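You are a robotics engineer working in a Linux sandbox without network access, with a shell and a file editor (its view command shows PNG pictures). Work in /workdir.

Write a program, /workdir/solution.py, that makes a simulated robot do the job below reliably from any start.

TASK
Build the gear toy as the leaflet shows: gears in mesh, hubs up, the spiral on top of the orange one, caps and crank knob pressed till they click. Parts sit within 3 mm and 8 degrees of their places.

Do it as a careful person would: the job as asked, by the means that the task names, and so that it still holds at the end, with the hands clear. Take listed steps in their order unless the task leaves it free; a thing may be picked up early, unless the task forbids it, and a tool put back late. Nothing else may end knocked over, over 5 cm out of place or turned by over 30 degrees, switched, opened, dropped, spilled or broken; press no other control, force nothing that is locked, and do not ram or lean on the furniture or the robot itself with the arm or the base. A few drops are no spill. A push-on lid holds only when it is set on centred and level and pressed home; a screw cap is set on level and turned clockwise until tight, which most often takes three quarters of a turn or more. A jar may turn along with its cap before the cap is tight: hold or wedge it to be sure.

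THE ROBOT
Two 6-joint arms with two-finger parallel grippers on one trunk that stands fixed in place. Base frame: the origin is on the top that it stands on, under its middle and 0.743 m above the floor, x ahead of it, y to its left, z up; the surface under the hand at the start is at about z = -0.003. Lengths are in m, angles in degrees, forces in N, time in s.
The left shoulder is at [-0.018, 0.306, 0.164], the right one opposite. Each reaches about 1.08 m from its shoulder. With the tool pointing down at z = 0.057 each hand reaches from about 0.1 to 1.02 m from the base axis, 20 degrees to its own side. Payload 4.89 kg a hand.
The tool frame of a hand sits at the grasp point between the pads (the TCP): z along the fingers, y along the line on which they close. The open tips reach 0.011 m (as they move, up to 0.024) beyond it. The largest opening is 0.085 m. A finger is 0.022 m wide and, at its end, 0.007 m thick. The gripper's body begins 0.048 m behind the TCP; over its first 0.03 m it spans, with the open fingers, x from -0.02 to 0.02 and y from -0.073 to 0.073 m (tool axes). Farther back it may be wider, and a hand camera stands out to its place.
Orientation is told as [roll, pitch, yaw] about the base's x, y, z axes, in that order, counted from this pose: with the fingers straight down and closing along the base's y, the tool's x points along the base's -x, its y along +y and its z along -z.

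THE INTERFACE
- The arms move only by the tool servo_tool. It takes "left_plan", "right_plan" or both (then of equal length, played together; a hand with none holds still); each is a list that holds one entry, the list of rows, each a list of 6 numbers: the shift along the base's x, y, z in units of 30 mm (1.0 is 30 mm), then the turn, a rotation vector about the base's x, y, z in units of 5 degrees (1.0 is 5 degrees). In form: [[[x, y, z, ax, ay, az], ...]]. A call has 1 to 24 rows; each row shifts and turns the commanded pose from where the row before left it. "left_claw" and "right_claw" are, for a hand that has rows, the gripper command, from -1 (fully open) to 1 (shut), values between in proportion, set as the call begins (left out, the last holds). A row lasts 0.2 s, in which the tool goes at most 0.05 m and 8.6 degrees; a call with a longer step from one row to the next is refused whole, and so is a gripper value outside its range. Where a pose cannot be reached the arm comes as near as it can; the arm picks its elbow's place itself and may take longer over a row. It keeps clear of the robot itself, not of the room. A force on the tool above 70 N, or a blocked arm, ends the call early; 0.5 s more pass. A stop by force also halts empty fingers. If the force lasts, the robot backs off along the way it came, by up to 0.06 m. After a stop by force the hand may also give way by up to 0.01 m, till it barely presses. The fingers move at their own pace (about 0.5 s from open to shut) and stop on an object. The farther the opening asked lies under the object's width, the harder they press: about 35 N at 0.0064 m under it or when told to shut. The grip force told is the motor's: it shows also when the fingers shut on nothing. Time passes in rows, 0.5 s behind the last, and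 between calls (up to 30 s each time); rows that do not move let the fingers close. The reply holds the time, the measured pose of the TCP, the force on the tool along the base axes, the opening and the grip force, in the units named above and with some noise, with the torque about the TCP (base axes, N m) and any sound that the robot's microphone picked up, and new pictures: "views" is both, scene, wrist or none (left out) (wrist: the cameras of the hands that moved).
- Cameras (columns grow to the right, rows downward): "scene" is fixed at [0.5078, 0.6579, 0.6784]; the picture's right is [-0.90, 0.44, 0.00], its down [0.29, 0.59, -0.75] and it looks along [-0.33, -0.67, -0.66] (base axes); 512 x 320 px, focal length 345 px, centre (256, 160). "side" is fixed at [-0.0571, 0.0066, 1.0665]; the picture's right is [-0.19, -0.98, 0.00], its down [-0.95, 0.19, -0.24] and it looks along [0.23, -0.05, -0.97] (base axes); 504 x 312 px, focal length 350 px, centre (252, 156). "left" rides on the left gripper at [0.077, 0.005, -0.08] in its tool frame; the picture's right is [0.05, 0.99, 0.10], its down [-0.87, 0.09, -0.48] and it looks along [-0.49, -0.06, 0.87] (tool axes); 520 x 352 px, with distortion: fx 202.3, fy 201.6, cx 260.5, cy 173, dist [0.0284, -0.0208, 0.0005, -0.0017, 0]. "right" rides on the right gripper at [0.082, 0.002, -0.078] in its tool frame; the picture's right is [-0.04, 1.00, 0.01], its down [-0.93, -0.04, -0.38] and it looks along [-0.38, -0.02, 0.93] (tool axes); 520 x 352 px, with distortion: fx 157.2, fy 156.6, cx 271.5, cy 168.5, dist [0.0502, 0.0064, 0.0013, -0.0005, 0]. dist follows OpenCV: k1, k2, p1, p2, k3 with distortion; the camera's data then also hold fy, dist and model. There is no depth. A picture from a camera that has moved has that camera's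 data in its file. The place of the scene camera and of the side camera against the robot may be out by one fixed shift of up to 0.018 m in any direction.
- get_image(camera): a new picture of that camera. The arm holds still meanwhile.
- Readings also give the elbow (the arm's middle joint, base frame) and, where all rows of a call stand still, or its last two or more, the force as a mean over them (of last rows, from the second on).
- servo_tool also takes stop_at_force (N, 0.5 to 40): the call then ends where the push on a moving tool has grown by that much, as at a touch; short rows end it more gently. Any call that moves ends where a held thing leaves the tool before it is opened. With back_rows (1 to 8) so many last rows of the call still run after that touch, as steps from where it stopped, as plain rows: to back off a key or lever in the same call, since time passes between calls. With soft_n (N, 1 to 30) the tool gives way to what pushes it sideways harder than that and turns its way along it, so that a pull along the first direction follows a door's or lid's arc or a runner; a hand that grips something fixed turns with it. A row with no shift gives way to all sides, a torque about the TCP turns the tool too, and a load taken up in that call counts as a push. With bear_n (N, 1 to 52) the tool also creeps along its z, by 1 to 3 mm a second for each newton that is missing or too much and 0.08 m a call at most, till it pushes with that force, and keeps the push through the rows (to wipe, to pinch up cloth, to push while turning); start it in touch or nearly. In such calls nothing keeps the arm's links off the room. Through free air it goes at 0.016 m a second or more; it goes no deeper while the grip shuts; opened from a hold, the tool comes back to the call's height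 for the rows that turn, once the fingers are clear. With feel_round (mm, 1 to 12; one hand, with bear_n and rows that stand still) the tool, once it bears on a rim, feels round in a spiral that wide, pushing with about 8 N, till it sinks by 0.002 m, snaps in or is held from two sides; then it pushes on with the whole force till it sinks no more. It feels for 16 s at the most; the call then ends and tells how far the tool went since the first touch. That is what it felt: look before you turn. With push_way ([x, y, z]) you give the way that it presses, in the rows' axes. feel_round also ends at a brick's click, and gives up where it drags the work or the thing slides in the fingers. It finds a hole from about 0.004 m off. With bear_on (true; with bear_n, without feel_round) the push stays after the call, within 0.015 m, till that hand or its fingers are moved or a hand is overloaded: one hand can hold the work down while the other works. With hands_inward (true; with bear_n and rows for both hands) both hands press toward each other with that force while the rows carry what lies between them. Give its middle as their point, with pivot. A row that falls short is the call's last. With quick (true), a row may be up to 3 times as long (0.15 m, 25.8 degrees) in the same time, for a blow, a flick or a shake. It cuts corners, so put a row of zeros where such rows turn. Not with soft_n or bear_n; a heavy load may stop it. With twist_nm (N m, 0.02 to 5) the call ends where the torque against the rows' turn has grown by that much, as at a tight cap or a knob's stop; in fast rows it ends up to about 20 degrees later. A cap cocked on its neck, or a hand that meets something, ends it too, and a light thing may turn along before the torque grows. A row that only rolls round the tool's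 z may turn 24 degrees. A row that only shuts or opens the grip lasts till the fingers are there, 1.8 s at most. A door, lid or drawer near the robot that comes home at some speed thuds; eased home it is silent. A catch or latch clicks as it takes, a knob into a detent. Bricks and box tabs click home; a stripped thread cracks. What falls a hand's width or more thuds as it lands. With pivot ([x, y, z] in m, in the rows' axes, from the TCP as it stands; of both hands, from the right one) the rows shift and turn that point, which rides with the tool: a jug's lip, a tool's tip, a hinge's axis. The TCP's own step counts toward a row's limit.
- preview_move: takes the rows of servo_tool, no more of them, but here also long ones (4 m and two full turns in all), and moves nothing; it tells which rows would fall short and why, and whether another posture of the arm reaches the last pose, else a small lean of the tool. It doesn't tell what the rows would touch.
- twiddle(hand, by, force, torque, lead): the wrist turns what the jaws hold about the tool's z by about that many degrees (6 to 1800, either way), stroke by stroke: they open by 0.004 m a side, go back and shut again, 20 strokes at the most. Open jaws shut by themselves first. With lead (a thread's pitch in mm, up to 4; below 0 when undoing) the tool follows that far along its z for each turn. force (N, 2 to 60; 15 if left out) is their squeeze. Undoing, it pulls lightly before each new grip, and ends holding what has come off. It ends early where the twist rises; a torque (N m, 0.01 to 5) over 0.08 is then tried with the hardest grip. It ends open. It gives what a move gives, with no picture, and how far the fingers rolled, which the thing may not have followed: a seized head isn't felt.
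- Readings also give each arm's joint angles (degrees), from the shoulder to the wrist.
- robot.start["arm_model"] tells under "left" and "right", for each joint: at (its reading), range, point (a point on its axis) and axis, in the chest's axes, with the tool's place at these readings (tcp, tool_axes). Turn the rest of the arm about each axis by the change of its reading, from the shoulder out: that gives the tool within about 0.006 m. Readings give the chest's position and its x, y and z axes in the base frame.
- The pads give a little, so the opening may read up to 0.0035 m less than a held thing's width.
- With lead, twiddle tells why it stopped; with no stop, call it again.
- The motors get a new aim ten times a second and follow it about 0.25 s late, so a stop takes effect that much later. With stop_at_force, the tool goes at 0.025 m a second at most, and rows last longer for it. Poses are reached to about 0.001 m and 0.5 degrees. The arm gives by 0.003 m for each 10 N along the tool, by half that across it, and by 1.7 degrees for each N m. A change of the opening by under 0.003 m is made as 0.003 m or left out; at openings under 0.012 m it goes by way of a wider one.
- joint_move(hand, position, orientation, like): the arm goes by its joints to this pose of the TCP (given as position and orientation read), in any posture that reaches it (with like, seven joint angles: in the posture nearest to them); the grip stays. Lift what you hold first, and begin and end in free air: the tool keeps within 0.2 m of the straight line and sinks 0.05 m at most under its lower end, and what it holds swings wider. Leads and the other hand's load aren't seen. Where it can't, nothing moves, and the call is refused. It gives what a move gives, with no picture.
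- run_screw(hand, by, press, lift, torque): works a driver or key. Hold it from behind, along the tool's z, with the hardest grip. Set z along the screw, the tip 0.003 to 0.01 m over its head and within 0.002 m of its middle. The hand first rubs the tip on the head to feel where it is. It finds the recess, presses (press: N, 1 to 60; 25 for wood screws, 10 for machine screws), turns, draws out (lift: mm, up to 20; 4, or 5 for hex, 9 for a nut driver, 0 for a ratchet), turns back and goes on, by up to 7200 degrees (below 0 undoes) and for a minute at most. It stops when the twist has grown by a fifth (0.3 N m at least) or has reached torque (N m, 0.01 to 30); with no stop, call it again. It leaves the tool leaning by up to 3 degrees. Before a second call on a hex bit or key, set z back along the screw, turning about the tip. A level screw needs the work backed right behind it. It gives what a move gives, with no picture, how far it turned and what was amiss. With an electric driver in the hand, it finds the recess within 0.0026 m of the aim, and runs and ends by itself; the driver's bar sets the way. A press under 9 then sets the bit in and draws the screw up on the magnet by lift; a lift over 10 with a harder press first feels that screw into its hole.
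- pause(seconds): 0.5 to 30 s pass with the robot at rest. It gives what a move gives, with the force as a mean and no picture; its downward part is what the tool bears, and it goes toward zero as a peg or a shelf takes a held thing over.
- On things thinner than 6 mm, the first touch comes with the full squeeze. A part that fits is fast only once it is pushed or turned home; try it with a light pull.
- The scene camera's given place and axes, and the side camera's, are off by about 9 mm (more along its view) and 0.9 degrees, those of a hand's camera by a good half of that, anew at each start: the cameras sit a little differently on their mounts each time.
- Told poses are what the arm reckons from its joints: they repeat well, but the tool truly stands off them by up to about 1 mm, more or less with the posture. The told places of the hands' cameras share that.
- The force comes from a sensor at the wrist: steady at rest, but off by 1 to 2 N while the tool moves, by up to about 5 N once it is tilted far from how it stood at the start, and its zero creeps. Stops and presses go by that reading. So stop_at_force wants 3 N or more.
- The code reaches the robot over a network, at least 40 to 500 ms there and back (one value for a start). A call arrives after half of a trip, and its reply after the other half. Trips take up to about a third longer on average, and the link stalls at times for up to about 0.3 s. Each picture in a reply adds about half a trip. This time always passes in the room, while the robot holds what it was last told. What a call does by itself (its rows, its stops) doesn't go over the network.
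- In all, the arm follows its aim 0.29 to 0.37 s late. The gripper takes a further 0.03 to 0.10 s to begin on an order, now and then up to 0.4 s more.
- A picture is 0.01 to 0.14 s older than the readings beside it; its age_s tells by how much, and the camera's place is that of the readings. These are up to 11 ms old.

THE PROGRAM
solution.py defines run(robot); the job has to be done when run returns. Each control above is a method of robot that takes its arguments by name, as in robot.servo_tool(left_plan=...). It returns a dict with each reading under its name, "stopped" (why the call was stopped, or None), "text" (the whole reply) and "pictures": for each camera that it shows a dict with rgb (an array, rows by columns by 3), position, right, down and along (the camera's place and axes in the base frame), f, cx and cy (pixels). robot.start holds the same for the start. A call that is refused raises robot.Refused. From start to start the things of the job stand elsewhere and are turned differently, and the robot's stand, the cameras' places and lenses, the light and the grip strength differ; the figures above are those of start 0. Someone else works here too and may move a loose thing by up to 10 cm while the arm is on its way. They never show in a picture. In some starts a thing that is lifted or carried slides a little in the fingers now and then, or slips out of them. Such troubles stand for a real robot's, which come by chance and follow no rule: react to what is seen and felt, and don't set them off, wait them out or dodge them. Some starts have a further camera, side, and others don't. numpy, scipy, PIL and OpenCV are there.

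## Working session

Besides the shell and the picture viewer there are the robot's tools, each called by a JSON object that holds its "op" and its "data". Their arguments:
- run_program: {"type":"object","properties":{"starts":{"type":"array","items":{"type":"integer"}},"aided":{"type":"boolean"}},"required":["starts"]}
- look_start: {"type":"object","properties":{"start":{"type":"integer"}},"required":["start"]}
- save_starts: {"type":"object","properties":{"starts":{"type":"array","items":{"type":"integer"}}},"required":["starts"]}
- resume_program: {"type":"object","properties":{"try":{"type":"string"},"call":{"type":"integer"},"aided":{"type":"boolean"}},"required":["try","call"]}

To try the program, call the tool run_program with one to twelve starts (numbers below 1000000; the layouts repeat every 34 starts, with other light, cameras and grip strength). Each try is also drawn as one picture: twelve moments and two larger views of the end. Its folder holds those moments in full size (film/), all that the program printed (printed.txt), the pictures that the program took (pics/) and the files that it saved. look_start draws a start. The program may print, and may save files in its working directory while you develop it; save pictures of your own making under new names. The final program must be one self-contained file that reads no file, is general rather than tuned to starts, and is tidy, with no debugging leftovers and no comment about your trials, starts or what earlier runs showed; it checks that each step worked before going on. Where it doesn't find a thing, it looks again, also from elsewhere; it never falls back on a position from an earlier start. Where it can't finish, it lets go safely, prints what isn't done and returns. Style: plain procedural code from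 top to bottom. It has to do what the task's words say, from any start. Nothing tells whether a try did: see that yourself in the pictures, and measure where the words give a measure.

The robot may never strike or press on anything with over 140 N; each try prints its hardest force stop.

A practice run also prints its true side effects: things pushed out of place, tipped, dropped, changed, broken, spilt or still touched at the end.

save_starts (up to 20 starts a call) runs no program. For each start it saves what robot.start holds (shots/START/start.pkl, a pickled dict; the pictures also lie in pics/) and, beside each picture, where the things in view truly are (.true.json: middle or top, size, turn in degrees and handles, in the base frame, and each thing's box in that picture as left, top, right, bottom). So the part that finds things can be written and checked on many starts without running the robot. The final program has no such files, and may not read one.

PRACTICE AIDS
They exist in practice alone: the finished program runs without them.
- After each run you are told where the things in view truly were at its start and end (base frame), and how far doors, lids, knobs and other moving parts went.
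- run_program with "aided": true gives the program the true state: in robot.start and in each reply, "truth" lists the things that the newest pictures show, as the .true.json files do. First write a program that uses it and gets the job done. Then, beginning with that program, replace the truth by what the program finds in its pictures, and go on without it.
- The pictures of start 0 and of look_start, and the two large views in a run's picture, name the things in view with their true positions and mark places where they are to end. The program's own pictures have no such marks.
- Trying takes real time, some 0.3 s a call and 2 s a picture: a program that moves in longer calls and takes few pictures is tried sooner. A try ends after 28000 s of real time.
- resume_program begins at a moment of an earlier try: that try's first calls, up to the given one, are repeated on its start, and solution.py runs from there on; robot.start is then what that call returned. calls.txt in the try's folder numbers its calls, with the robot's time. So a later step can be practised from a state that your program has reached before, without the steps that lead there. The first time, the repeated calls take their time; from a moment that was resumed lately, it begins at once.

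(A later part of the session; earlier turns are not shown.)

```bash
cd /workdir; cat src/c_move.py
```

```text
# ---------------------------------------------------------------- moving

def note(job, reply):
    """Keep the readings of a reply."""
    job.reply = reply
    job.clicked |= bool(re.search("heard:.*(snap|click)", reply.get("text", "")))
    for hand in MIRROR:
        if hand + "_position" in reply:
            pose = shifted(*reply[hand + "_position"])
            pose[:3, :3] = Rotation.from_euler("xyz", reply[hand + "_orientation"],
                                               degrees=True).as_matrix()
            job.pose[hand] = pose @ turned(y=180)
            job.width[hand] = reply[hand + "_width"]
    return reply


def servo(job, hand, steps, opening=None, **options):
    """Run steps (shift in m, turn in degrees) in one call; tell why it stopped, if it did."""
    options[hand + "_plan"] = [(np.reshape(steps, (-1, 6)) / ROW_UNITS).tolist()]
    if opening is not None:
        options[hand + "_claw"] = float(np.clip(1 - 2 * opening / MAX_OPENING, -1, 1))
    stopped = note(job, job.robot.servo_tool(**options))["stopped"]
    if job.held is not None and job.width[job.held.hand] < 0.6 * job.held.width:
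        name, job.held = job.held.part.name, None
        raise Setback("the %s slipped out of the fingers" % name)
    if "out of reach" in job.reply["text"]:
        job.barred[hand].append(job.pose[hand])
        raise Setback("the %s arm fell short of a pose" % hand)
    return stopped


def rest(job, hand, rows=2, **options):
    return servo(job, hand, np.zeros((rows, 6)), **options)


def split(step, pace):
    """A step as equal rows of at most `pace` metres."""
    count = int(np.ceil(max(length(step[:3]) / pace, length(step[3:]) / 6, 1)))
    return np.tile(step / min(count, 22), (min(count, 22), 1))


def slide(job, hand, goal, pace=0.02, **options):
    """Move straight to a pose nearby."""
    return servo(job, hand, split(difference(job.pose[hand], goal), pace), **options)


def rise(job, hand, height, pace=0.02, **options):
    """Move straight up, or down for a negative height."""
    return servo(job, hand, split(np.array([0, 0, height, 0, 0, 0]), pace), **options)


def lower(job, hand, depth, force=5.0, pace=0.002):
    """Go straight down till something is touched; tell whether that happened."""
    return rise(job, hand, -depth, pace, stop_at_force=force) is not None


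def trim(job, hand, goal):
    """Take up the last error, in the whole millimetres and half degrees that the arm resolves."""
    grain = np.array([0.001, 0.001, 0.001, 0.5, 0.5, 0.5])
    for _ in range(3):
        error = difference(job.pose[hand], goal) / grain
        step = np.where(np.abs(error) > 0.6, np.round(error), 0)
        if not step.any():
            break
        servo(job, hand, np.r_[split(step * grain, 0.01), np.zeros((1, 6))])


def poise(job, hand, goal):
    """Stand exactly at a pose in free air, and from here on feel for a push and listen for a click."""
    trim(job, hand, goal)
    job.idle_force, job.clicked = job.reply[hand + "_ft_force"][2], False


def bear(job, hand, force, steps=np.zeros((2, 6)), **options):
    """Push down with a force, all through these steps and a little longer."""
    servo(job, hand, np.r_[steps, np.zeros((4, 6))], bear_n=float(np.clip(force + job.idle_force, 1, 52)),
          push_way=DOWN, **options)


def gap_to(job, hand, tool):
    """How far a hand stands above a tool pose."""
    return job.pose[hand][2, 3] - tool[2, 3]


def between(a, b, spacing):
    return np.linspace(a, b, int(np.abs(b - a).max() / spacing) + 2)


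def find_path(job, hand, goal, opening, load, margin):
    """Joint-space corners of a free path to a pose, if any: the shortest way through a lazy roadmap."""
    solids = obstacles(job)

    def room(joints):
        return np.c_[self_clearance(job, hand, joints, opening),
                     room_clearance(job, hand, joints, opening, solids, load, TRAVEL_FLOOR)]

    poses = np.array([job.pose[hand], goal])
    ends = joints_for(hand, poses)
    if np.isnan(ends).any():
        raise Setback("a pose is out of reach")
    needed = np.minimum(room(ends).min(0) - 0.002, margin)
    lifted = joints_for(hand, shifted(z=[[0.04], [0.1], [0.2], [0.3]]) @ poses).reshape(-1, 6)
    seeds = np.r_[ends, lifted[~np.isnan(lifted).any(1)], [PARK_JOINTS]]
    mixed = np.r_[job.random.dirichlet(np.full(len(seeds), 0.25), 100) @ seeds, np.repeat(ends, 25, 0)]
    mixed += job.random.normal(0, 14, mixed.shape) * job.random.random((len(mixed), 1))
    nodes = np.r_[seeds, mixed]
    nodes = nodes[(room(nodes) >= needed).all(1)]
    cost = length((nodes[:, None] - nodes) * [1, 1, 1, 0.6, 0.6, 0.3]) + 3
    free = set()
    for _ in range(1200):
        previous = dijkstra(cost, indices=1, return_predecessors=True)[1]
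        if previous[0] < 0:
            break
        route = [0]
        while route[-1] != 1:
            route.append(previous[route[-1]])
        for a, b in zip(route, route[1:]):
            if (a, b) not in free and (room(between(nodes[a], nodes[b], 2.0)) < needed).any():
                cost[a, b] = cost[b, a] = 0
                break
            free.add((a, b))
        else:
            return nodes[route]
    return None


def path_steps(hand, corners, pace):
    """Rows that follow a joint-space path, slower at both of its ends."""
    joints = np.concatenate([between(a, b, 0.1) for a, b in zip(corners, corners[1:])])
    poses = arm_shape(hand, joints)[0]
    fine = difference(poses[:-1], poses[1:])
    effort = np.max([length(fine[:, :3]) / pace, length(fine[:, 3:]) / 7.8,
                     np.abs(np.diff(joints, axis=0)).max(1) / 10], 0)
    progress = np.r_[0, np.cumsum(effort)]
    shares = np.r_[0, 0.5, np.ones(int(progress[-1])), 0.5].cumsum()
    picked = np.round(np.interp(shares / shares[-1] * progress[-1], progress, np.arange(len(poses))))
    poses = poses[picked.astype(int)]
    return difference(poses[:-1], poses[1:])


def in_reach(job, hand, steps):
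    """Ask the robot whether it can follow these steps."""
    try:
        reply = job.robot.preview_move(**{hand + "_plan": [(steps / ROW_UNITS).tolist()]})
    except job.robot.Refused:
        return False
    return "fall short" not in reply["text"]


def travel(job, hand, goal, opening=None):
    """Move through free air to a pose, round whatever is in the way."""
    load = None
    if job.held is not None and job.held.hand == hand:
        load, opening = load_spheres(job, job.held.part.kind, job.held.pose), None
    for margin in (0.015, 0.015, 0.01, 0.01, 0.005, 0.005):
        corners = find_path(job, hand, goal, max(opening or 0, job.width[hand]), load, margin)
        if corners is None:
            continue
        steps = path_steps(hand, corners, 0.045 if load is None else 0.035)
        for chunk in np.array_split(steps, -(-len(steps) // 24)):
            if not in_reach(job, hand, chunk):
                break
            stopped = servo(job, hand, chunk, opening)
            if stopped:
                raise Setback("a move was stopped: " + stopped)
        else:
            if length(difference(job.pose[hand], goal)[:3]) < 0.005:
                return
    raise Setback("the arm cannot get to a pose")


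def park(job, hand, joints=PARK_JOINTS):
    goal = arm_shape(hand, joints)[0]
    if length(difference(job.pose[hand], goal)[:3]) > 0.01:
        travel(job, hand, goal)
```

```bash
cd /workdir; cat src/d_see.py
```

```text
# ---------------------------------------------------------------- cameras

def view_from(job, hand):
    """The hand camera's picture in the last reply, with all that is needed to measure in it."""
    picture = job.reply["pictures"][hand]
    told = shifted(*picture["position"])
    axes = np.array([picture["right"], picture["down"], picture["along"]]).T
    told[:3, :3] = Rotation.from_matrix(axes).as_matrix()
    view = SimpleNamespace(
        hand=hand, told=told, tool=job.pose[hand], rgb=picture["rgb"].astype(np.float32),
        focal=np.array([picture["f"], picture.get("fy", picture["f"])]),
        centre=np.array([picture["cx"], picture["cy"]]) - 0.5,
        dist=np.array(picture.get("dist", np.zeros(5)), float))
    fingers = [carried(view.tool, hull) for hull in finger_hulls(job.width[hand])]
    view.open = (~silhouette(job, view, fingers) & ~robot_mask(job, view)).astype(np.float32)
    balance_colours(job, view)
    view.smooth = cv2.GaussianBlur(view.rgb, (0, 0), 0.8)
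    return view


def look(job, hand):
    rest(job, hand, views="wrist")
    return view_from(job, hand)


def camera_of(job, view):
    return view.told @ job.mount[view.hand]


def pixels_of(view, local):
    """Pixels of points in the camera's frame; far outside the picture for what it cannot see."""
    flat = local[..., :2] / np.maximum(local[..., 2:], 1e-4)
    x, y = np.moveaxis(flat / np.maximum(length(flat)[..., None] / 2.4, 1), -1, 0)
    k1, k2, p1, p2, k3 = view.dist
    squares = np.linspace(0, 5.8, 59)
    rising = 1 + 3 * k1 * squares + 5 * k2 * squares ** 2 + 7 * k3 * squares ** 3 > 0.1
    r2 = np.minimum(x * x + y * y, squares[np.cumprod(rising) > 0][-1])
    bent = flat * (1 + k1 * r2 + k2 * r2 ** 2 + k3 * r2 ** 3)[..., None]
    bent += np.stack([2 * p1 * x * y + p2 * (r2 + 2 * x * x),
                      2 * p2 * x * y + p1 * (r2 + 2 * y * y)], -1)
    return np.clip(bent * view.focal + view.centre, -9000, 9000)


def project(job, view, points):
    camera = camera_of(job, view)
    return pixels_of(view, (points - camera[:3, 3]) @ camera[:3, :3])


def sample(image, pixels):
    """Bilinear values of an image at these pixels; zero outside."""
    flat = pixels.reshape(-1, 2).astype(np.float32)
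    padded = np.resize(flat, (len(flat) // 1000 + 1, 1000, 2))
    values = cv2.remap(image.astype(np.float32, copy=False), padded, None, cv2.INTER_LINEAR)
    channels = image.shape[2:]
    return values.reshape((-1,) + channels)[:len(flat)].reshape(pixels.shape[:-1] + channels)


def silhouette(job, view, hulls):
    """Mask of the pixels that these convex bodies cover."""
    mask = np.zeros(view.rgb.shape[:2], np.uint8)
    camera = camera_of(job, view)
    for hull in hulls:
        hull = hull[(hull - camera[:3, 3]) @ camera[:3, 2] > 0.005]
        if len(hull):
            corners = np.round(project(job, view, hull)).astype(np.int32)
            cv2.fillConvexPoly(mask, cv2.convexHull(corners), 1)
    return mask > 0


def finger_hulls(opening):
    """Convex bodies in the tool frame that hold the fingers, with a little to spare."""
    tip, half = tip_reach(opening), opening / 2
    sections = [(0.013, half - 0.001, half + 0.009, tip + 0.001),
                (0.014, half - 0.001, half + 0.016, tip - 0.036),
                (0.021, half - 0.002, half + 0.03, tip - 0.042),
                (0.022, 0, 0.055 + 0.4 * half, -0.06)]
    levels = [np.array([[x, y, z] for x in (-wide, wide) for y in (inner, outer)])
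              for wide, inner, outer, z in sections]
    return [np.r_[a, b] * [1, side, 1] for a, b in zip(levels, levels[1:]) for side in (1, -1)]


def robot_mask(job, view):
    """Mask of the pixels in which a hand camera sees the arms or the mast."""
    height, width = view.rgb.shape[:2]
    grid = np.stack(np.meshgrid(np.arange(3.5, width, 8), np.arange(3.5, height, 8)), -1)
    rays = np.dstack([(grid - view.centre) / view.focal, np.ones(grid.shape[:2])])
    for _ in range(6):
        rays[..., :2] += 0.4 * (grid - pixels_of(view, rays)) / view.focal
    camera = camera_of(job, view)
    far = carried(camera, 1.5 * rays / length(rays)[..., None])
    capsules = [MAST[:2] + (0.03,), (0.045 * UP, 0.09 * UP, 0.048),
                (np.array([-0.1, 0, 0.11]), np.array([0.055, 0, 0.11]), 0.03)]
    for hand, pose in job.pose.items():
        _, starts, ends = arm_shape(hand, joints_for(hand, pose))
        capsules += list(zip(starts, ends, LINK_RADII + 0.004))[:5 if hand == view.hand else 8]
    capsules.append((*carried(job.pose[OTHER[view.hand]], np.outer([-0.15, -0.02], UP)), 0.08))
    hidden = np.any([segment_distance(camera[:3, 3], far, a, b) < r for a, b, r in capsules], 0)
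    return cv2.resize(hidden.astype(np.float32), (width, height)) > 0.5


def balance_colours(job, view):
    """Scale a picture so that the table is grey with brightness 1; close-ups reuse the last scale."""
    x, y = combinations(np.arange(0, 0.5, 0.01), np.arange(-0.5, 0.5, 0.01))
    pixels = project(job, view, np.c_[x, y, np.full(len(x), job.table)])
    colours = sample(view.rgb, pixels)[sample(view.open, pixels) > 0.99] + 1
    if view.told[2, 3] > 0.27 and len(colours) > 300:
        colours = colours[colours.sum(1) >= np.percentile(colours.sum(1), 30)]
        level = colours.mean(1, keepdims=True)
        job.greys[view.hand].append(np.median(colours / level, 0) * np.median(level))
    view.rgb /= np.median(job.greys[view.hand] or [view.rgb.mean((0, 1))], 0).astype(np.float32)


def tint_of(rgb):
    """Red against green and green against blue, whatever the brightness."""
    return -np.diff(rgb, axis=-1) / (rgb.max(-1, keepdims=True) + 0.04)


def colour_match(kind, rgb):
    """1 for a colour that is just this kind's, falling to 0 for a foreign one."""
    hue, saturation, value = cv2.cvtColor(np.float32([[rgb]]), cv2.COLOR_RGB2HSV)[0, 0]
    own = COLOURS[kind]
    misfit = [wrapped(hue - own[0]) / (18 if kind in ("blue", "green") else 7),
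              (saturation - own[1]) / 0.11, np.log((value + 0.01) / own[2]) / 0.35]
    return 1 / (1 + (np.sum(np.square(misfit)) / 12) ** 2)


def blend(job, views, points):
    """Mean colour of these points over the views, and how well they were seen."""
    total, weights = 0, 1e-9
    for view in views:
        pixels = project(job, view, points)
        offset = view.told[:3, 3] - points
        seen = sample(view.open, pixels) > 0.99
        if job.leaflet is not None:
            seen &= ~behind_leaflet(job, view.told[:3, 3], points)
        weight = (seen * offset[..., 2] ** 2 / length(offset) ** 5)[..., None]
        total, weights = total + weight * sample(view.rgb, pixels), weights + weight
    return total / weights, weights[..., 0]


def behind_leaflet(job, eye, points):
    frame = inverse(sheet_pose(job.leaflet.pose))
    eye, points = carried(frame, eye[None])[0], carried(frame, points)
    share = np.clip(eye[2] / np.maximum(eye[2] - points[..., 2], 1e-6), 0, 1)
    across = np.minimum(np.abs(eye[0] + share * (points[..., 0] - eye[0])), np.abs(points[..., 0]))
    return (points[..., 2] < 0) & (across < job.leaflet.width / 2 + 0.005)


# ---------------------------------------------------------------- finding things

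def best_guess(job, score, middle, spread):
    """The values within a range that score best, by a random search that narrows down."""
    guesses = middle + np.multiply(spread, job.random.uniform(-1, 1, (800, len(middle))))
    for scatter in np.geomspace(0.25, 0.015, 10):
        best = guesses[np.argsort(-score(guesses))[:6]]
        noise = job.random.normal(0, scatter, (120, len(middle)))
        guesses = np.r_[best, np.repeat(best, 20, 0) + noise * spread]
    scores = score(guesses)
    return guesses[scores.argmax()], scores.max()


def find_leaflet(job, views):
    """Locate the leaflet's stand by matching its coloured pictures."""
    printed = np.array([[PRINT_TINTS[c] for c in row] for row in SHEET_PRINT], float)
    printed = ndimage.gaussian_filter(printed, (0.5, 1, 0))[:, ::2].reshape(-1, 2)
    up, across = combinations(0.58 - 0.04 * np.arange(15), -0.4875 + 0.05 * np.arange(20))
    blurred = [changed(view, rgb=cv2.GaussianBlur(tint_of(view.rgb), (0, 0), 3)) for view in views]

    def score(guesses):
        x, y, yaw, width = guesses.T
        points = carried(sheet_pose(shifted(x, y, job.table) @ turned(z=yaw)),
                         width[:, None, None] * np.c_[across, up, 0 * up])
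        tints = blend(job, blurred, points)[0]
        a, b = tints - tints.mean(1, keepdims=True), printed - printed.mean(0)
        return (a * b).sum((1, 2)) / np.sqrt((a * a).sum((1, 2)) * (b * b).sum() + 1e-9)

    job.leaflet = None
    for _ in range(3):
        (x, y, yaw, width), match = best_guess(job, score, [0.48, 0, -90, 0.42], [0.12, 0.2, 18, 0.04])
        if match > 0.7:
            job.leaflet = SimpleNamespace(pose=shifted(x, y, job.table) @ turned(z=yaw), width=width)
            return match
    raise Setback("the leaflet's stand was not found")


def find_wall(job, views):
    """Locate the table's right edge, behind which the wall stands."""
    along, across = np.arange(-0.12, 0.22, 0.005), np.array([-0.003, 0.003])

    def score(guesses):
        line = np.stack(np.broadcast_arrays(along[:, None], across, 0), -1).reshape(-1, 3)
        points = carried(shifted(0.32, guesses[:, 0], job.table) @ turned(z=guesses[:, 1]), line)
        total = 0
        for view in views:
            pixels = project(job, view, points).reshape(len(guesses), -1, 2, 2)
            step = np.diff(np.log(sample(view.rgb, pixels) + 0.05), axis=2)[:, :, 0]
            seen = sample(view.open, pixels).min(2) > 0.99
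            total = total + (seen * np.minimum(length(step), 0.25)).mean(1)
        return total

    (y, yaw), strength = best_guess(job, score, [-0.66, 0], [0.16, 10])
    job.wall = shifted(0.32, y) @ turned(z=yaw)
    return strength


def gear_outline(kind):
    """Corners of a gear's teeth; one tooth points along x."""
    half = TOOTH + [TEETH[kind] * MODULE / 2, 0]
    half[0, 0] = np.sqrt(half[0, 0] ** 2 - half[0, 1] ** 2)
    tooth = np.c_[np.r_[half * [1, -1], half[::-1]], np.full(8, PLATE_TOP)]
    return carried(turned(z=np.arange(TEETH[kind]) * 360 / TEETH[kind]), tooth).reshape(-1, 3)


def rounded_rectangle(size, radius, z):
    corners = ring(radius, z, count=48)[1::2]
    return corners + np.sign(corners) * [size[0] / 2 - radius, size[1] / 2 - radius, 0]


def footprint(kind):
    """A thing's outline as it lies on the table, and the turns in which it is looked for."""
    if kind in TEETH:
        return gear_outline(kind), np.arange(4) * 90 / TEETH[kind]
    if kind == "knob":
        return rounded_rectangle([KNOB_TOP + 0.003, 2 * KNOB_RADIUS], 0.005, 0), np.arange(0, 180, 10)
    if kind == "block":
        return rounded_rectangle(BLOCK, 0.001, 0), np.arange(0, 90, 10)
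    if kind == "board":
        return rounded_rectangle(BOARD, 0.0143, 0), np.arange(0, 180, 2)
    return ring(outer_radius(kind), 0), [0]


def table_map(job, views, low, high, cell, height):
    """The table from above, cut at a height over it: its colours and where it was seen."""
    x, y = np.meshgrid(np.arange(low[0], high[0], cell), np.arange(low[1], high[1], cell))
    points = np.dstack([x, y, np.full(x.shape, job.table + height)])
    rgb, weight = blend(job, views, points)
    ahead, across, _ = np.moveaxis(carried(inverse(job.wall), points), -1, 0)
    seen = (weight > 0.3) & (across > 0) & (across < TABLE_WIDTH) & (ahead < table_depth(job))
    for plate in BASE_PLATES:
        seen &= solid_distance(points * [1, 1, 0], plate) > 0
    return SimpleNamespace(points=points, cell=cell, rgb=rgb, seen=seen)


def sightings(job, chart, kind):
    """Places on a map where a thing of this kind may lie, each with a score up to 1."""
    own = tint_of(cv2.cvtColor(np.float32([[COLOURS[kind]]]), cv2.COLOR_HSV2RGB)[0, 0])
    alike = np.clip((tint_of(chart.rgb) @ own / (own @ own) - 0.25) / 0.35, 0, 1)
    alike *= chart.seen * np.clip(5 - 2 * chart.rgb.max(-1) / COLOURS[kind][2], 0, 1)
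    outline, yaws = footprint(kind)
    reach = int((length(outline[:, :2]).max() + 0.008) / chart.cell)
    overlaps, shapes = [], []
    for yaw in yaws:
        shape = np.zeros((4 * (2 * reach + 1),) * 2, np.float32)
        corners = carried(turned(z=yaw), outline)[:, :2] * job.scale / chart.cell
        cv2.fillPoly(shape, [np.round(4 * (corners + reach) + 1.5).astype(np.int32)], 1)
        shape = cv2.resize(shape, None, fx=0.25, fy=0.25, interpolation=cv2.INTER_AREA)
        rim = np.float32(ndimage.distance_transform_edt(shape < 0.5) * chart.cell < 0.007) - shape
        inside, visible, around = (
            cv2.filter2D(np.float32(image), -1, kernel / kernel.sum(), borderType=cv2.BORDER_CONSTANT)
            for image, kernel in ((alike, shape), (chart.seen, shape), (alike, rim)))
        overlaps.append((inside - 0.8 * around) / np.maximum(visible, 0.75))
        shapes.append(np.argwhere(shape > 0.9) - reach)
    turn, overlap = np.argmax(overlaps, 0), np.max(overlaps, 0)
    found = []
    for peak in zip(*np.nonzero((overlap == ndimage.maximum_filter(overlap, reach)) & (overlap > 0.3))):
        cells = tuple(np.clip(shapes[turn[peak]] + peak, 0, np.array(turn.shape) - 1).T)
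        colour = np.median(chart.rgb[cells][alike[cells] >= 0.9 * alike[cells].max()], 0)
        pose = shifted(*chart.points[peak][:2], job.table) @ turned(z=yaws[turn[peak]])
        found.append(SimpleNamespace(kind=kind, pose=pose, score=overlap[peak] * colour_match(kind, colour)))
    return sorted(found, key=lambda sighting: -sighting.score)


# ---------------------------------------------------------------- measuring by edges

WARM, DARK = np.array([1.5, 0, -1.5]), np.full(3, -0.5)
BLUR_SPREAD = 1.0


def contour(points, tint=None, solid=False, behind=()):
    """A visible line of a thing: a closed curve, or the silhouette of a convex solid."""
    return SimpleNamespace(points=points, tint=tint, solid=solid, behind=behind)


def lathed(profile, x=0.0, y=0.0):
    return np.concatenate([ring(radius, z, x, y) for radius, z in profile])


def spiral_arm():
    share = np.r_[np.linspace(0.1, 1, 40), np.linspace(1, 0.1, 40)]
    radius = SPIRAL_START + SPIRAL_GROWTH * share + SPIRAL_WIDTH * np.repeat([0.5, -0.5], 40)
    angle = np.radians(SPIRAL_SWEEP * share)
    return np.c_[radius * np.cos(angle), radius * np.sin(angle), np.full(80, DISC_TOP)]


def contours_of(kind, bare_axles=()):
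    """The lines by which a thing is measured, at scale 1."""
    if kind in TEETH:
        hub = [lathed([(HUB_RADII[kind], PLATE_TOP), (HUB_RADII[kind], HUB_TOP)])]
        lines = [contour(gear_outline(kind), behind=hub), contour(ring(HUB_RADII[kind], HUB_TOP)),
                 contour(ring(BORE_RADIUS, HUB_TOP), DARK)]
        if kind == "red":
            lines.append(contour(ring(CRANK_HOLE_RADIUS, PLATE_TOP, CRANK_ARM), DARK, behind=hub))
        return lines
    if kind == "disc":
        return [contour(lathed([(DISC_RADIUS, 0), (DISC_RADIUS, DISC_TOP)]), WARM, True),
                contour(spiral_arm(), DARK), contour(spiral_arm() * [-1, -1, 1], DARK)]
    if kind == "cap":
        return [contour(lathed([(CAP_RADIUS, 0), (CAP_RADIUS, CAP_TOP - 0.003),
                                (CAP_RADIUS - 0.001, CAP_TOP - 0.001), (CAP_RADIUS - 0.003, CAP_TOP)]),
                        WARM + DARK / 4, True)]
    if kind == "knob":
        body = lathed([(KNOB_RADIUS, 0), (KNOB_RADIUS, KNOB_TOP - 0.003),
                       (KNOB_RADIUS - 0.001, KNOB_TOP - 0.001), (KNOB_RADIUS - 0.003, KNOB_TOP)])
        peg = lathed([(PEG_RADIUS, 0), (PEG_RADIUS, 0.0006 - PEG_LENGTH), (PEG_RADIUS - 0.0006, -PEG_LENGTH)])
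        return [contour(body, WARM, True, [peg]), contour(peg, WARM, True, [body])]
    if kind == "block":
        return [contour(np.r_[rounded_rectangle(BLOCK, 0.001, 0), rounded_rectangle(BLOCK, 0.001, BLOCK[2])],
                        WARM, True)]
    axles = [lathed([(AXLE_RADIUS, 0), (AXLE_RADIUS, AXLE_HEIGHTS[k] - 0.001),
                     (AXLE_RADIUS - 0.001, AXLE_HEIGHTS[k])], *AXLES[k]) for k in bare_axles]
    return ([contour(rounded_rectangle(BOARD, 0.0143, -0.0014), WARM, behind=axles)]
            + [contour(axle, DARK, True) for axle in axles])


def any_edges(kind):
    """A part's contours as seen against things of any colour."""
    return [contour(line.points, None if line.solid else line.tint, line.solid, line.behind)
            for line in contours_of(kind)]


def trace(view, to_camera, line):
    """Evenly spaced points along a contour as a camera sees it, and their outward normals."""
    pixels = pixels_of(view, carried(to_camera, line.points)).astype(np.float32)
    first = cv2.convexHull(pixels, returnPoints=False)[:, 0] if line.solid else np.arange(len(pixels))
    if cv2.contourArea(pixels[first], True) < 0:
        first = first[::-1]
    second = np.roll(first, -1)
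    sides = pixels[second] - pixels[first]
    spans = np.clip(length(sides), 1e-6, 600)
    stations = np.arange(0.01, spans.sum(), max(1.5, spans.sum() / 400))
    k = np.minimum(np.searchsorted(spans.cumsum(), stations), len(spans) - 1)
    share = ((spans.cumsum()[k] - stations) / spans[k])[:, None]
    points = line.points[first[k]] * share + line.points[second[k]] * (1 - share)
    return points, sides[k, ::-1] * [1, -1] / np.maximum(length(sides[k]), 1e-6)[:, None]


def edge_offsets(view, pixels, normals, reach, tint):
    """How far along each normal the picture's edge lies, and how strong it is (0 for none)."""
    along = np.arange(-reach - 2, reach + 2.01, 0.25)
    profiles = sample(view.rgb, pixels[:, None] + along[:, None] * normals[:, None])
    slope = 4 * ndimage.gaussian_filter1d(profiles, 2.8, axis=1, order=1)[:, 7:-7]
    slope = length(slope) if tint is None else -slope @ tint
    before, at, after = slope[:, :-2], slope[:, 1:-1], slope[:, 2:]
    peaks = np.where((at >= before) & (at >= after) & (at > 0.015), at, 0)
    best = np.arange(len(peaks)), (peaks / (1 + (along[8:-8] / reach) ** 2)).argmax(1)
    nudge = 0.125 * (before - after)[best] / np.minimum((before - 2 * at + after)[best], -1e-9)
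    return along[8:-8][best[1]] + np.clip(nudge, -0.125, 0.125), peaks[best]


def moved_by(values):
    return shifted(*values[:3]) @ turned(*values[3:6])


def fit(job, views, lines, pose, spreads, reaches=(5, 3, 2, 1.5), covers=(), pivot=None):
    """Adjust a pose till its contours lie on the pictures' edges.

    The spreads say how far each value may change: shift and turn in the pivot's frame (a level
    one, unless given), then optionally the scale and the six values of each hand camera's mount.
    A last value takes up the blur, by which dark things look smaller than they are.
    """
    pivot = shifted(*pose[:3, 3]) if pivot is None else pivot
    spreads = np.r_[spreads, np.zeros(19 - len(spreads)), BLUR_SPREAD]
    free, values = np.flatnonzero(spreads), np.zeros(20)
    clear = [view.open * ~silhouette(job, view, covers) for view in views]

    def mounts(v):
        return {hand: job.mount[hand] @ moved_by(v[k:k + 6]) for hand, k in zip(MIRROR, (7, 13))}

    def adjusted(v):
        return pivot @ moved_by(v) @ inverse(pivot) @ pose

    def to_cameras(v):
        thing, mount = adjusted(v) @ np.diag([job.scale + v[6]] * 3 + [1]), mounts(v)
        return [inverse(view.told @ mount[view.hand]) @ thing for view in views]

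    def errors(v, marks):
        return np.concatenate([dot(pixels_of(view, carried(frame, m[:, :3])) - m[:, 3:5], m[:, 5:7]) - v[19] * m[:, 7]
                               for view, frame, m in zip(views, to_cameras(v), marks)])

    for reach in reaches:
        marks = [edge_marks(view, frame, lines, mask, reach)
                 for view, frame, mask in zip(views, to_cameras(values), clear)]
        strength, aligned, seen, index = np.concatenate(marks)[:, 8:].T
        for _ in range(3):
            error = errors(values, marks)
            slopes = np.array([errors(values + 1e-3 * spreads * (np.arange(20) == k), marks) - error
                               for k in free]) * 1e3
            weight = np.minimum(strength / 0.07, 1) / (1 + (error / max(0.35, reach / 3)) ** 2)
            step = np.linalg.solve((slopes * weight) @ slopes.T + np.eye(len(free)),
                                   (slopes * weight) @ error + values[free] / spreads[free])
            values[free] -= step * spreads[free]
    hits = aligned * np.minimum(strength / 0.035, 1) * np.exp(-errors(values, marks) ** 2)
    quality = hits.sum() / max(seen.sum(), 0.12 * len(seen))
    return SimpleNamespace(
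        pose=adjusted(values), scale=job.scale + values[6], mounts=mounts(values), hidden=seen.mean() < 0.12,
        quality=quality, inner_quality=(hits[index > 0].sum() + 20 * quality) / (seen[index > 0].sum() + 20),
        evidence=(hits - 0.2 * seen).sum())


def best_fit(job, views, lines, poses, spreads, **options):
    """The fit with the most evidence that is reached from any of these poses."""
    return max((fit(job, views, lines, pose, spreads, **options) for pose in poses), key=lambda found: found.evidence)


def edge_marks(view, to_camera, lines, clear, reach):
    """Rows of model point, edge pixel, normal, contrast, strength, alignment, whether in sight, line."""
    rows = []
    for k, line in enumerate(lines):
        points, normals = trace(view, to_camera, line)
        pixels = pixels_of(view, carried(to_camera, points))
        offset, strength = edge_offsets(view, pixels, normals, reach, line.tint)
        edge = pixels + offset[:, None] * normals
        seen = sample(clear, np.array([pixels, edge - 2 * normals, edge + 2 * normals])).min(0) > 0.99
        for body in line.behind:
            hull = cv2.convexHull(pixels_of(view, carried(to_camera, body)).astype(np.float32))
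            seen &= np.array([cv2.pointPolygonTest(hull, p, True) < -1 for p in pixels.tolist()])
        tangents = normals[:, ::-1] * [1, -1]
        outside, inside, ahead, behind = sample(view.smooth, edge + [normals, -normals, tangents, -tangents])
        contrast = np.clip(np.log((outside.sum(1) + 0.1) / (inside.sum(1) + 0.1)), -1, 1)
        aligned = np.cos(2 * np.arctan2(length(ahead - behind), length(outside - inside))).clip(0) ** 2
        rows.append(np.c_[points, edge, normals, contrast, strength * seen, aligned, seen, np.full(len(seen), k)])
    return np.concatenate(rows)
```

```bash
cd /workdir; cat src/e_plan.py src/f_survey.py
```

```text
# ---------------------------------------------------------------- choosing a grip

def grip_width(job, kind):
    return 2 * tiers(job, kind)[-1][0]


def grip_poses(job, part):
    """Tool poses that grip a part where it is, with the fingertips just above what it stands on."""
    radius, bottom, top = tiers(job, part.kind)[-1]
    if tilt_of(part.pose) < 45:
        foot = part.pose @ shifted(z=bottom) @ turned(z=-heading(part.pose[:, 0]))
        yaw, lean = combinations(ALL_ROUND, [0, 10, -10, 20, -20, 30, -30, 40, -40, 50])
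        inset = PAD_HALF * (1 - np.abs(lean) / 55)
    else:
        foot = part.pose @ shifted(radius, 0, 0.7 * top) @ turned(y=-90)
        yaw, lean = combinations([0, 180], np.arange(-50, 71, 5))
        inset = PAD_HALF * np.maximum(1 - np.abs(lean) / 20, 0)
    return (foot @ shifted(z=TIP_GAP + inset * np.sin(np.radians(np.abs(lean)))) @ tool_down(yaw, lean)
            @ shifted(np.sign(lean) * (PAD_HALF - inset), 0, -tip_reach(2 * radius)))


def backed(poses, distance, slanted=False):
    """Tool poses drawn back by a distance: straight up, or along the fingers."""
    return poses @ shifted(z=-distance) if slanted else shifted(z=distance) @ poses


def approach_cost(job, hand, poses, opening, solids, hover, slack, slanted=False):
    """How awkward it is to come down to each pose; infinite where it cannot be done."""
    room = np.full(len(poses), 1.0)
    for distance, floor in ((0, -0.02), (hover / 2, -0.02), (hover, 0.02)):
        alive = room > 0
        room[alive] = np.minimum(room[alive], slack + clearance(
            job, hand, backed(poses[alive], distance, slanted), opening, solids, floor=floor))
    lean = 180 - tilt_of(poses)
    cost = (lean / np.where(poses[:, 2, 0] < 0, 20, 30) + (lean / 65) ** 4 + 0.006 / (np.maximum(room, 0) + 0.002)
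            + np.abs(joints_for(hand, poses)[:, 5]) / 600 + length(poses[:, :3, 3] - SHOULDER * MIRROR[hand]))
    for barred in job.barred[hand]:
        cost += 4 * np.exp(-np.square((poses - barred) * [3, 3, 3, 7]).sum((1, 2)))
    return np.where(room > 0, cost, np.inf)


def ways_to_grip(job, part, slack=0.0, parkings=PARKINGS):
    """All grips on a part that a hand can come down to, the handiest first; setbacks shuffle them."""
    picks, ways = grip_poses(job, part), []
    for rank, parking in enumerate(parkings):
        for hand in MIRROR:
            scene = changed(job, pose={OTHER[hand]: arm_shape(OTHER[hand], parking)[0]})
            left = picks
            for penalty, (spare, slanted) in enumerate(((0.011, False), (RELEASE, False), (RELEASE, True))):
                opening = grip_width(job, part.kind) + spare
                costs = approach_cost(scene, hand, left, opening, obstacles(job, part), HOVER, slack, slanted)
                costs += penalty + 2 * rank + 0.4 * part.setbacks * job.random.random(len(costs))
                ways += [SimpleNamespace(cost=cost, hand=hand, parking=parking, scene=scene, opening=opening,
                                         slanted=slanted, pick=pose) for cost, pose in zip(costs, left) if np.isfinite(cost)]
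                left = left[np.isinf(costs)]
    return sorted(ways, key=lambda way: way.cost)


def plan_transfer(job, part, ways, goals, slack=0.0):
    """The handiest of these grips by which a part can be set down in one of these poses, if any."""
    best, limit, tried = None, np.inf, set()
    solids, opening = obstacles(job, part), grip_width(job, part.kind) + RELEASE
    for way in ways:
        in_part = inverse(part.pose) @ way.pick
        slant = (way.hand, *way.parking, *in_part[2].round(3))
        if way.cost + 0.6 + (180 - tilt_of(goals[0] @ in_part)) / 30 >= limit or slant in tried:
            continue
        if len(goals) >= len(ALL_ROUND):
            tried.add(slant)
        total = way.cost + approach_cost(way.scene, way.hand, goals @ in_part, opening, solids, PLACE_HOVER,
                                         min(slack, 0.002)).min()
        if total < limit:
            best, limit = changed(way, cost=total, goals=goals), total
    return best


def free_spots(job, part):
    """Frames on the table where there is room to lay a part down, the best one first."""
    x, y = combinations(np.arange(0.15, 0.46, 0.025), np.arange(-0.45, 0.46, 0.025))
    points = np.c_[x, y, np.full(len(x), job.table + 0.005)]
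    solids = obstacles(job, part) + [(np.eye(4), plate) for plate in BASE_PLATES]
    room = np.min([solid_distance(carried(inverse(place), points), solid) for place, solid in solids], 0)
    room -= length(footprint(part.kind)[0]).max()
    merit = np.minimum(room, 0.06) - 0.15 * np.hypot(x - 0.32, 0.5 * (np.abs(y) - 0.2))
    spots = []
    for k in np.argsort(-merit):
        if room[k] > 0.012 and all(length(points[k] - spot[:3, 3]) > 0.07 for spot in spots):
            spots.append(shifted(x[k], y[k], job.table))
    return spots[:8]


def plan_detour(job, part, ways):
    """A way to lay a part elsewhere on the table, so that it can be taken to its seat from there."""
    for spot in free_spots(job, part) if ways else []:
        best, limit = None, np.inf
        for pose in spot @ turned(z=ALL_ROUND[::3]) @ resting(job, part.kind):
            moved = changed(part, pose=pose)
            onward = plan_transfer(job, moved, ways_to_grip(job, moved, parkings=PARKINGS[:1]), seats(job, part))
            if onward is not None and onward.cost < limit:
                plan = plan_transfer(job, part, ways, pose[None])
                if plan is not None:
                    best, limit = plan, onward.cost
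        if best is not None:
            return best
    return None


def seats(job, part):
    """All poses in which a part is in its place on the toy; a gear's teeth face its neighbour's gaps."""
    if part.kind == "knob":
        return named(job, "red").pose @ shifted(CRANK_ARM * job.scale, 0, PLATE_TOP * job.scale) @ turned(z=ALL_ROUND)
    axle = job.board @ shifted(*AXLES[part.axle] * job.scale)
    if part.kind == "cap":
        height = HUB_TOP + CAP_LIFT + DISC_TOP * (GEARS[part.axle] == "orange")
        return axle @ shifted(z=height * job.scale) @ turned(z=ALL_ROUND)
    if part.kind == "disc":
        return axle @ shifted(z=HUB_TOP * job.scale) @ turned(z=[0, 180])
    if part.axle == 0:
        return axle[None]
    neighbour = named(job, GEARS[part.axle - 1])
    line = heading(AXLES[part.axle] - AXLES[part.axle - 1])
    teeth_past = (line - heading((inverse(job.board) @ neighbour.pose)[:, 0])) / 360 * TEETH[neighbour.kind]
    return axle @ turned(z=line + 180 + (teeth_past + 0.5 + np.arange(TEETH[part.kind])) * 360 / TEETH[part.kind])


def named(job, name):
    return next(part for part in job.parts if part.name == name)


def parts_list():
    """The parts in the leaflet's order, each with the axle that it belongs to."""
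    rows = [(kind, kind, k) for k, kind in enumerate(GEARS)] + [("disc", "disc", GEARS.index("orange"))]
    rows += [("cap of " + kind, "cap", k) for k, kind in enumerate(GEARS)] + [("knob", "knob", None)]
    return [SimpleNamespace(name=name, kind=kind, axle=axle, pose=None, placed=False, done=False, setbacks=0)
            for name, kind, axle in rows]


# ---------------------------------------------------------------- looking round

# Right-hand poses (x, y, z, yaw, lean) that see the table together with their mirror images.
LOOKOUTS = np.array([[0.4, -0.36, 0.3, 90, 15], [0.35, -0.35, 0.22, 90, 30], [0.3, -0.1, 0.3, 90, 15],
                     [0.35, -0.05, 0.3, 90, 30], [0.33, -0.12, 0.28, 0, 0]])
# Right-hand directions (yaw, lean) from which the board is looked at, and how far along it.
TOY_LOOKOUTS = [(-60, 0, 0.04), (-10, 30, -0.04), (30, -20, 0.04), (80, 30, 0.0), (125, -10, -0.04), (170, 10, 0.04)]
MOUNT_SPREADS = [0.004, 0.004, 0.004, 0.5, 0.5, 0.5]
ON_TABLE, ON_AXLE = [0.004, 0.004, 0.0003, 0, 0, 10], [0, 0, 0, 0, 0, 3]


def look_round(job, scatter):
    """Pictures of the table from high up; with scatter, from somewhat other places."""
    views = []
    for hand in MIRROR:
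        park(job, OTHER[hand])
        side = MIRROR[hand][1]
        for x, y, z, yaw, lean in LOOKOUTS + job.random.normal(0, scatter, LOOKOUTS.shape) * [1, 1, 0, 600, 0]:
            pose = shifted(x, y * side, z) @ tool_down(yaw * side, lean)
            if clearance(job, hand, pose[None], 0.02, obstacles(job))[0] > 0:
                travel(job, hand, pose, 0.02)
                views.append(look(job, hand))
    return views


def look_at(job, hand, target, yaw, lean, distance=0.21):
    """Picture of a point, taken as nearly from this direction as there is room for."""
    yaws, leans, extra = combinations(np.arange(-180, 180, 10), np.arange(-30, 41, 10), [0, 0.04, 0.08])
    poses = (shifted(*target) @ tool_down(yaws, leans) @ turned(y=-10) @ shifted(z=-distance - extra)
             @ turned(y=10) @ shifted(-0.08, 0, 0.078))
    misfit = np.abs(wrapped(yaws - yaw)) + 2 * np.abs(leans - lean) + 600 * extra
    misfit[clearance(job, hand, poses, 0.03, obstacles(job), floor=TRAVEL_FLOOR) < 0.008] = np.inf
    if not np.isfinite(misfit.min()):
        raise Setback("there is no room to look from")
    travel(job, hand, poses[misfit.argmin()], 0.02)
    return look(job, hand)


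def hulls_of(job, kind, pose):
    return [carried(pose, lathed([(radius + 0.001, bottom), (radius + 0.001, top + 0.001)]))
            for radius, bottom, top in tiers(job, kind)]


def on_toy(job):
    return [part for part in job.parts if part.placed]


def toy_contours(job):
    """The board's outline, its bare axles and the teeth of the gears on it, in the board's frame."""
    lines = contours_of("board", [k for k, kind in enumerate(GEARS) if not named(job, kind).placed])
    for gear in on_toy(job)[:len(GEARS)]:
        local = shifted(*AXLES[gear.axle]) @ turned(z=heading((inverse(job.board) @ gear.pose)[:, 0]))
        lines.append(contour(carried(local, gear_outline(gear.kind))))
        lines[0].behind.append(carried(local, lathed([(outer_radius(gear.kind), z) for z in (0, PLATE_TOP)])))
    return lines


def toy_covers(job, view):
    """What hides the toy's contours: all that stands over its gears' teeth, and a held part."""
    covers = [hull for part in on_toy(job) for hull in hulls_of(job, part.kind, part.pose)[-1:]]
    if job.held is not None:
        covers += hulls_of(job, job.held.part.kind, view.tool @ job.held.pose)
    return covers


def move_toy(job, board):
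    for part in on_toy(job):
        part.pose = board @ inverse(job.board) @ part.pose
    job.board = board


def measure_toy(job, views, reaches=(5, 3, 2)):
    """Measure where the board stands now, and how far its gears have turned."""
    board, gears = job.board, on_toy(job)[:len(GEARS)]
    for pixels in (reaches, (2, 1.5)):
        covers = toy_covers(job, views[0])
        result = fit(job, views, toy_contours(job), job.board, [0.002, 0.002, 0.0001, 0, 0, 0.5], pixels, covers)
        if result.hidden:
            return
        move_toy(job, result.pose)
        for gear in gears:
            turn = fit(job, views, contours_of(gear.kind)[::3], gear.pose, ON_AXLE, pixels, covers)
            if turn.quality > LEAST_QUALITY[gear.kind]:
                gear.pose = turn.pose
    if result.inner_quality < 0.22:
        move_toy(job, board)
        raise Setback("the toy is not where it was")


def sight_board(job, views):
    """The board's rough pose, or the one that is turned from it by a half turn."""
    thickness = BOARD[2] * job.scale
    found = sightings(job, table_map(job, views, (-0.05, -0.5), (0.65, 0.5), 0.003, thickness), "board")
    if not found:
        raise Setback("the board was not found")
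    return shifted(z=thickness) @ found[0].pose


def find_board(job, views):
    """Locate the bare board; the pattern of its axles tells its two ends apart."""
    spreads = [0.01, 0.01, 0.01, 0, 0, 3, 0.03] + 2 * MOUNT_SPREADS
    rough = fit(job, views, contours_of("board"), sight_board(job, views), spreads, (10, 6, 3))
    trial = changed(job, mount=rough.mounts, scale=rough.scale)
    accept_calibration(job, best_fit(trial, views, toy_contours(job), rough.pose @ turned(z=[0, 180]), spreads,
                                     reaches=(3, 2, 1.5)))


def look_at_toy(job, hand):
    """Close pictures of the toy from all round."""
    park(job, OTHER[hand])
    return [look_at(job, hand, (job.board @ shifted(along))[:3, 3], yaw * MIRROR[hand][1], lean)
            for yaw, lean, along in TOY_LOOKOUTS]


def find_toy(job, views):
    """Locate the board anew, in case it was moved or its gears were turned; give close pictures of it."""
    sighted = most_like(sight_board(job, views) @ turned(z=[0, 180]), job.board)
    move_toy(job, best_fit(job, views, toy_contours(job)[:1], [job.board, sighted], [0.01, 0.01, 0, 0, 0, 3],
                           reaches=(10, 6, 3, 2)).pose)
    views = look_at_toy(job, list(MIRROR)[job.surveys % 2 - 1])
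    for gear in on_toy(job)[:len(GEARS)]:
        turn = best_fit(job, views, contours_of(gear.kind)[:1], gear.pose @ phases(gear.kind), ON_AXLE,
                        reaches=(2, 1.5), covers=toy_covers(job, views[0]))
        gear.pose = turn_to_hole(job, views, turn.pose) if gear.kind == "red" else turn.pose
    measure_toy(job, views, (3, 2))
    return views


def accept_calibration(job, result):
    if result.quality < 0.45 or result.inner_quality < 0.35:
        raise Setback("the board could not be measured")
    job.mount, job.scale, job.board = result.mounts, result.scale, result.pose
    job.table = job.board[2, 3] - BOARD[2] * job.scale


def calibrate(job):
    """Measure the board from all round with both hands, and with it how their cameras sit."""
    views = look_at_toy(job, "right") + look_at_toy(job, "left")
    spreads = [0.005, 0.005, 0.005, 0, 0, 1, 0.02] + 2 * MOUNT_SPREADS
    accept_calibration(job, fit(job, views, toy_contours(job), job.board, spreads))
    job.calibrated = True
    return views


def phases(kind):
    """Turns about a thing's axis, from one of which a fit reaches the way that it is turned."""
    if kind in TEETH:
        return turned(z=np.array([0, -120, 120]) / TEETH[kind])
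    return turned(z=np.arange(0, 180, 30) if kind == "disc" else [0])


def turn_to_hole(job, views, pose):
    """The red gear's pose, turned by whole teeth to where its crank hole shows, if it does."""
    turns = pose @ turned(z=np.arange(TEETH["red"]) * 360 / TEETH["red"])
    spots = np.array([ring(r, PLATE_TOP, CRANK_ARM, count=12) for r in (0.002, 0.006)]) * job.scale
    light, weight = blend(job, views, carried(turns[:, None], spots))
    inner, outer = np.log(np.median(light.sum(-1), -1) + 0.01).T
    darkest = np.argsort((inner - outer) * (weight.min((1, 2)) > 0.3))[:4]
    hole = best_fit(job, views, contours_of("red")[3:], turns[darkest], np.zeros(6), reaches=[1.5])
    return hole.pose if hole.quality > 0.25 else pose


def settle(job, views, kind, poses):
    """Measure a thing that lies roughly in one of these poses, turned any way about its axis."""
    lines = contours_of(kind)
    if kind == "disc":
        poses = best_fit(job, views, lines[:1], poses, ON_TABLE).pose[None]
    best = best_fit(job, views, lines[:3], np.concatenate(poses[:, None] @ phases(kind)), ON_TABLE)
    return changed(best, pose=turn_to_hole(job, views, best.pose)) if kind == "red" else best


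def find_parts(job, views):
    """Locate all parts that are not yet on the toy, and the block that stands among them."""
    chart = table_map(job, views, (-0.08, -0.74), (0.74, 0.74), 0.002, 0.01)
    on_board = solid_distance(carried(inverse(job.board), chart.points), box([*BOARD[:2] * job.scale, 1]))
    chart.seen &= on_board > 0.003
    wanted = [part for part in job.parts if not part.placed]
    block = SimpleNamespace(kind="block")
    found = []
    for kind in {part.kind for part in wanted + [block]}:
        for sighting in sightings(job, chart, kind)[:8 if kind == "cap" else 3]:
            if sighting.score > 0.2:
                nearest = sorted(views, key=lambda view: -blend(job, [view], sighting.pose[:3, 3])[1])
                poses = sighting.pose @ turned(z=[0, 180] if kind == "knob" else [0]) @ resting(job, kind)
                result = settle(job, nearest[:5], kind, poses)
                found.append((sighting.score * result.quality / LEAST_QUALITY.get(kind, 0.35), kind, result.pose))
    taken = []
    for part in wanted + [block]:
        part.pose = None
    for score, kind, pose in sorted(found, key=lambda entry: -entry[0]):
        middle = carried(pose, UP[None] * 0.013)[0, :2]
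        radius = length(footprint(kind)[0][:, :2]).min() * job.scale * (0.7 if kind in ("block", "knob") else 1)
        open_parts = [part for part in wanted + [block] if part.kind == kind and part.pose is None]
        if score > 0.2 and open_parts and all(length(middle - m) > 0.8 * (radius + r) for m, r in taken):
            open_parts[0].pose, open_parts[0].score = pose, score
            taken.append((middle, radius))
    job.block = block.pose
    return found


def survey(job):
    """Look round and find everything; each further time from somewhat other places."""
    job.surveys += 1
    views = look_round(job, min(0.012 * (job.surveys - 1), 0.04))
    if job.calibrated:
        views += find_toy(job, views)
    else:
        find_leaflet(job, views)
        find_wall(job, [view for view in views if view.hand == "right"])
        find_board(job, views)
        views += calibrate(job)
    find_parts(job, views)
```

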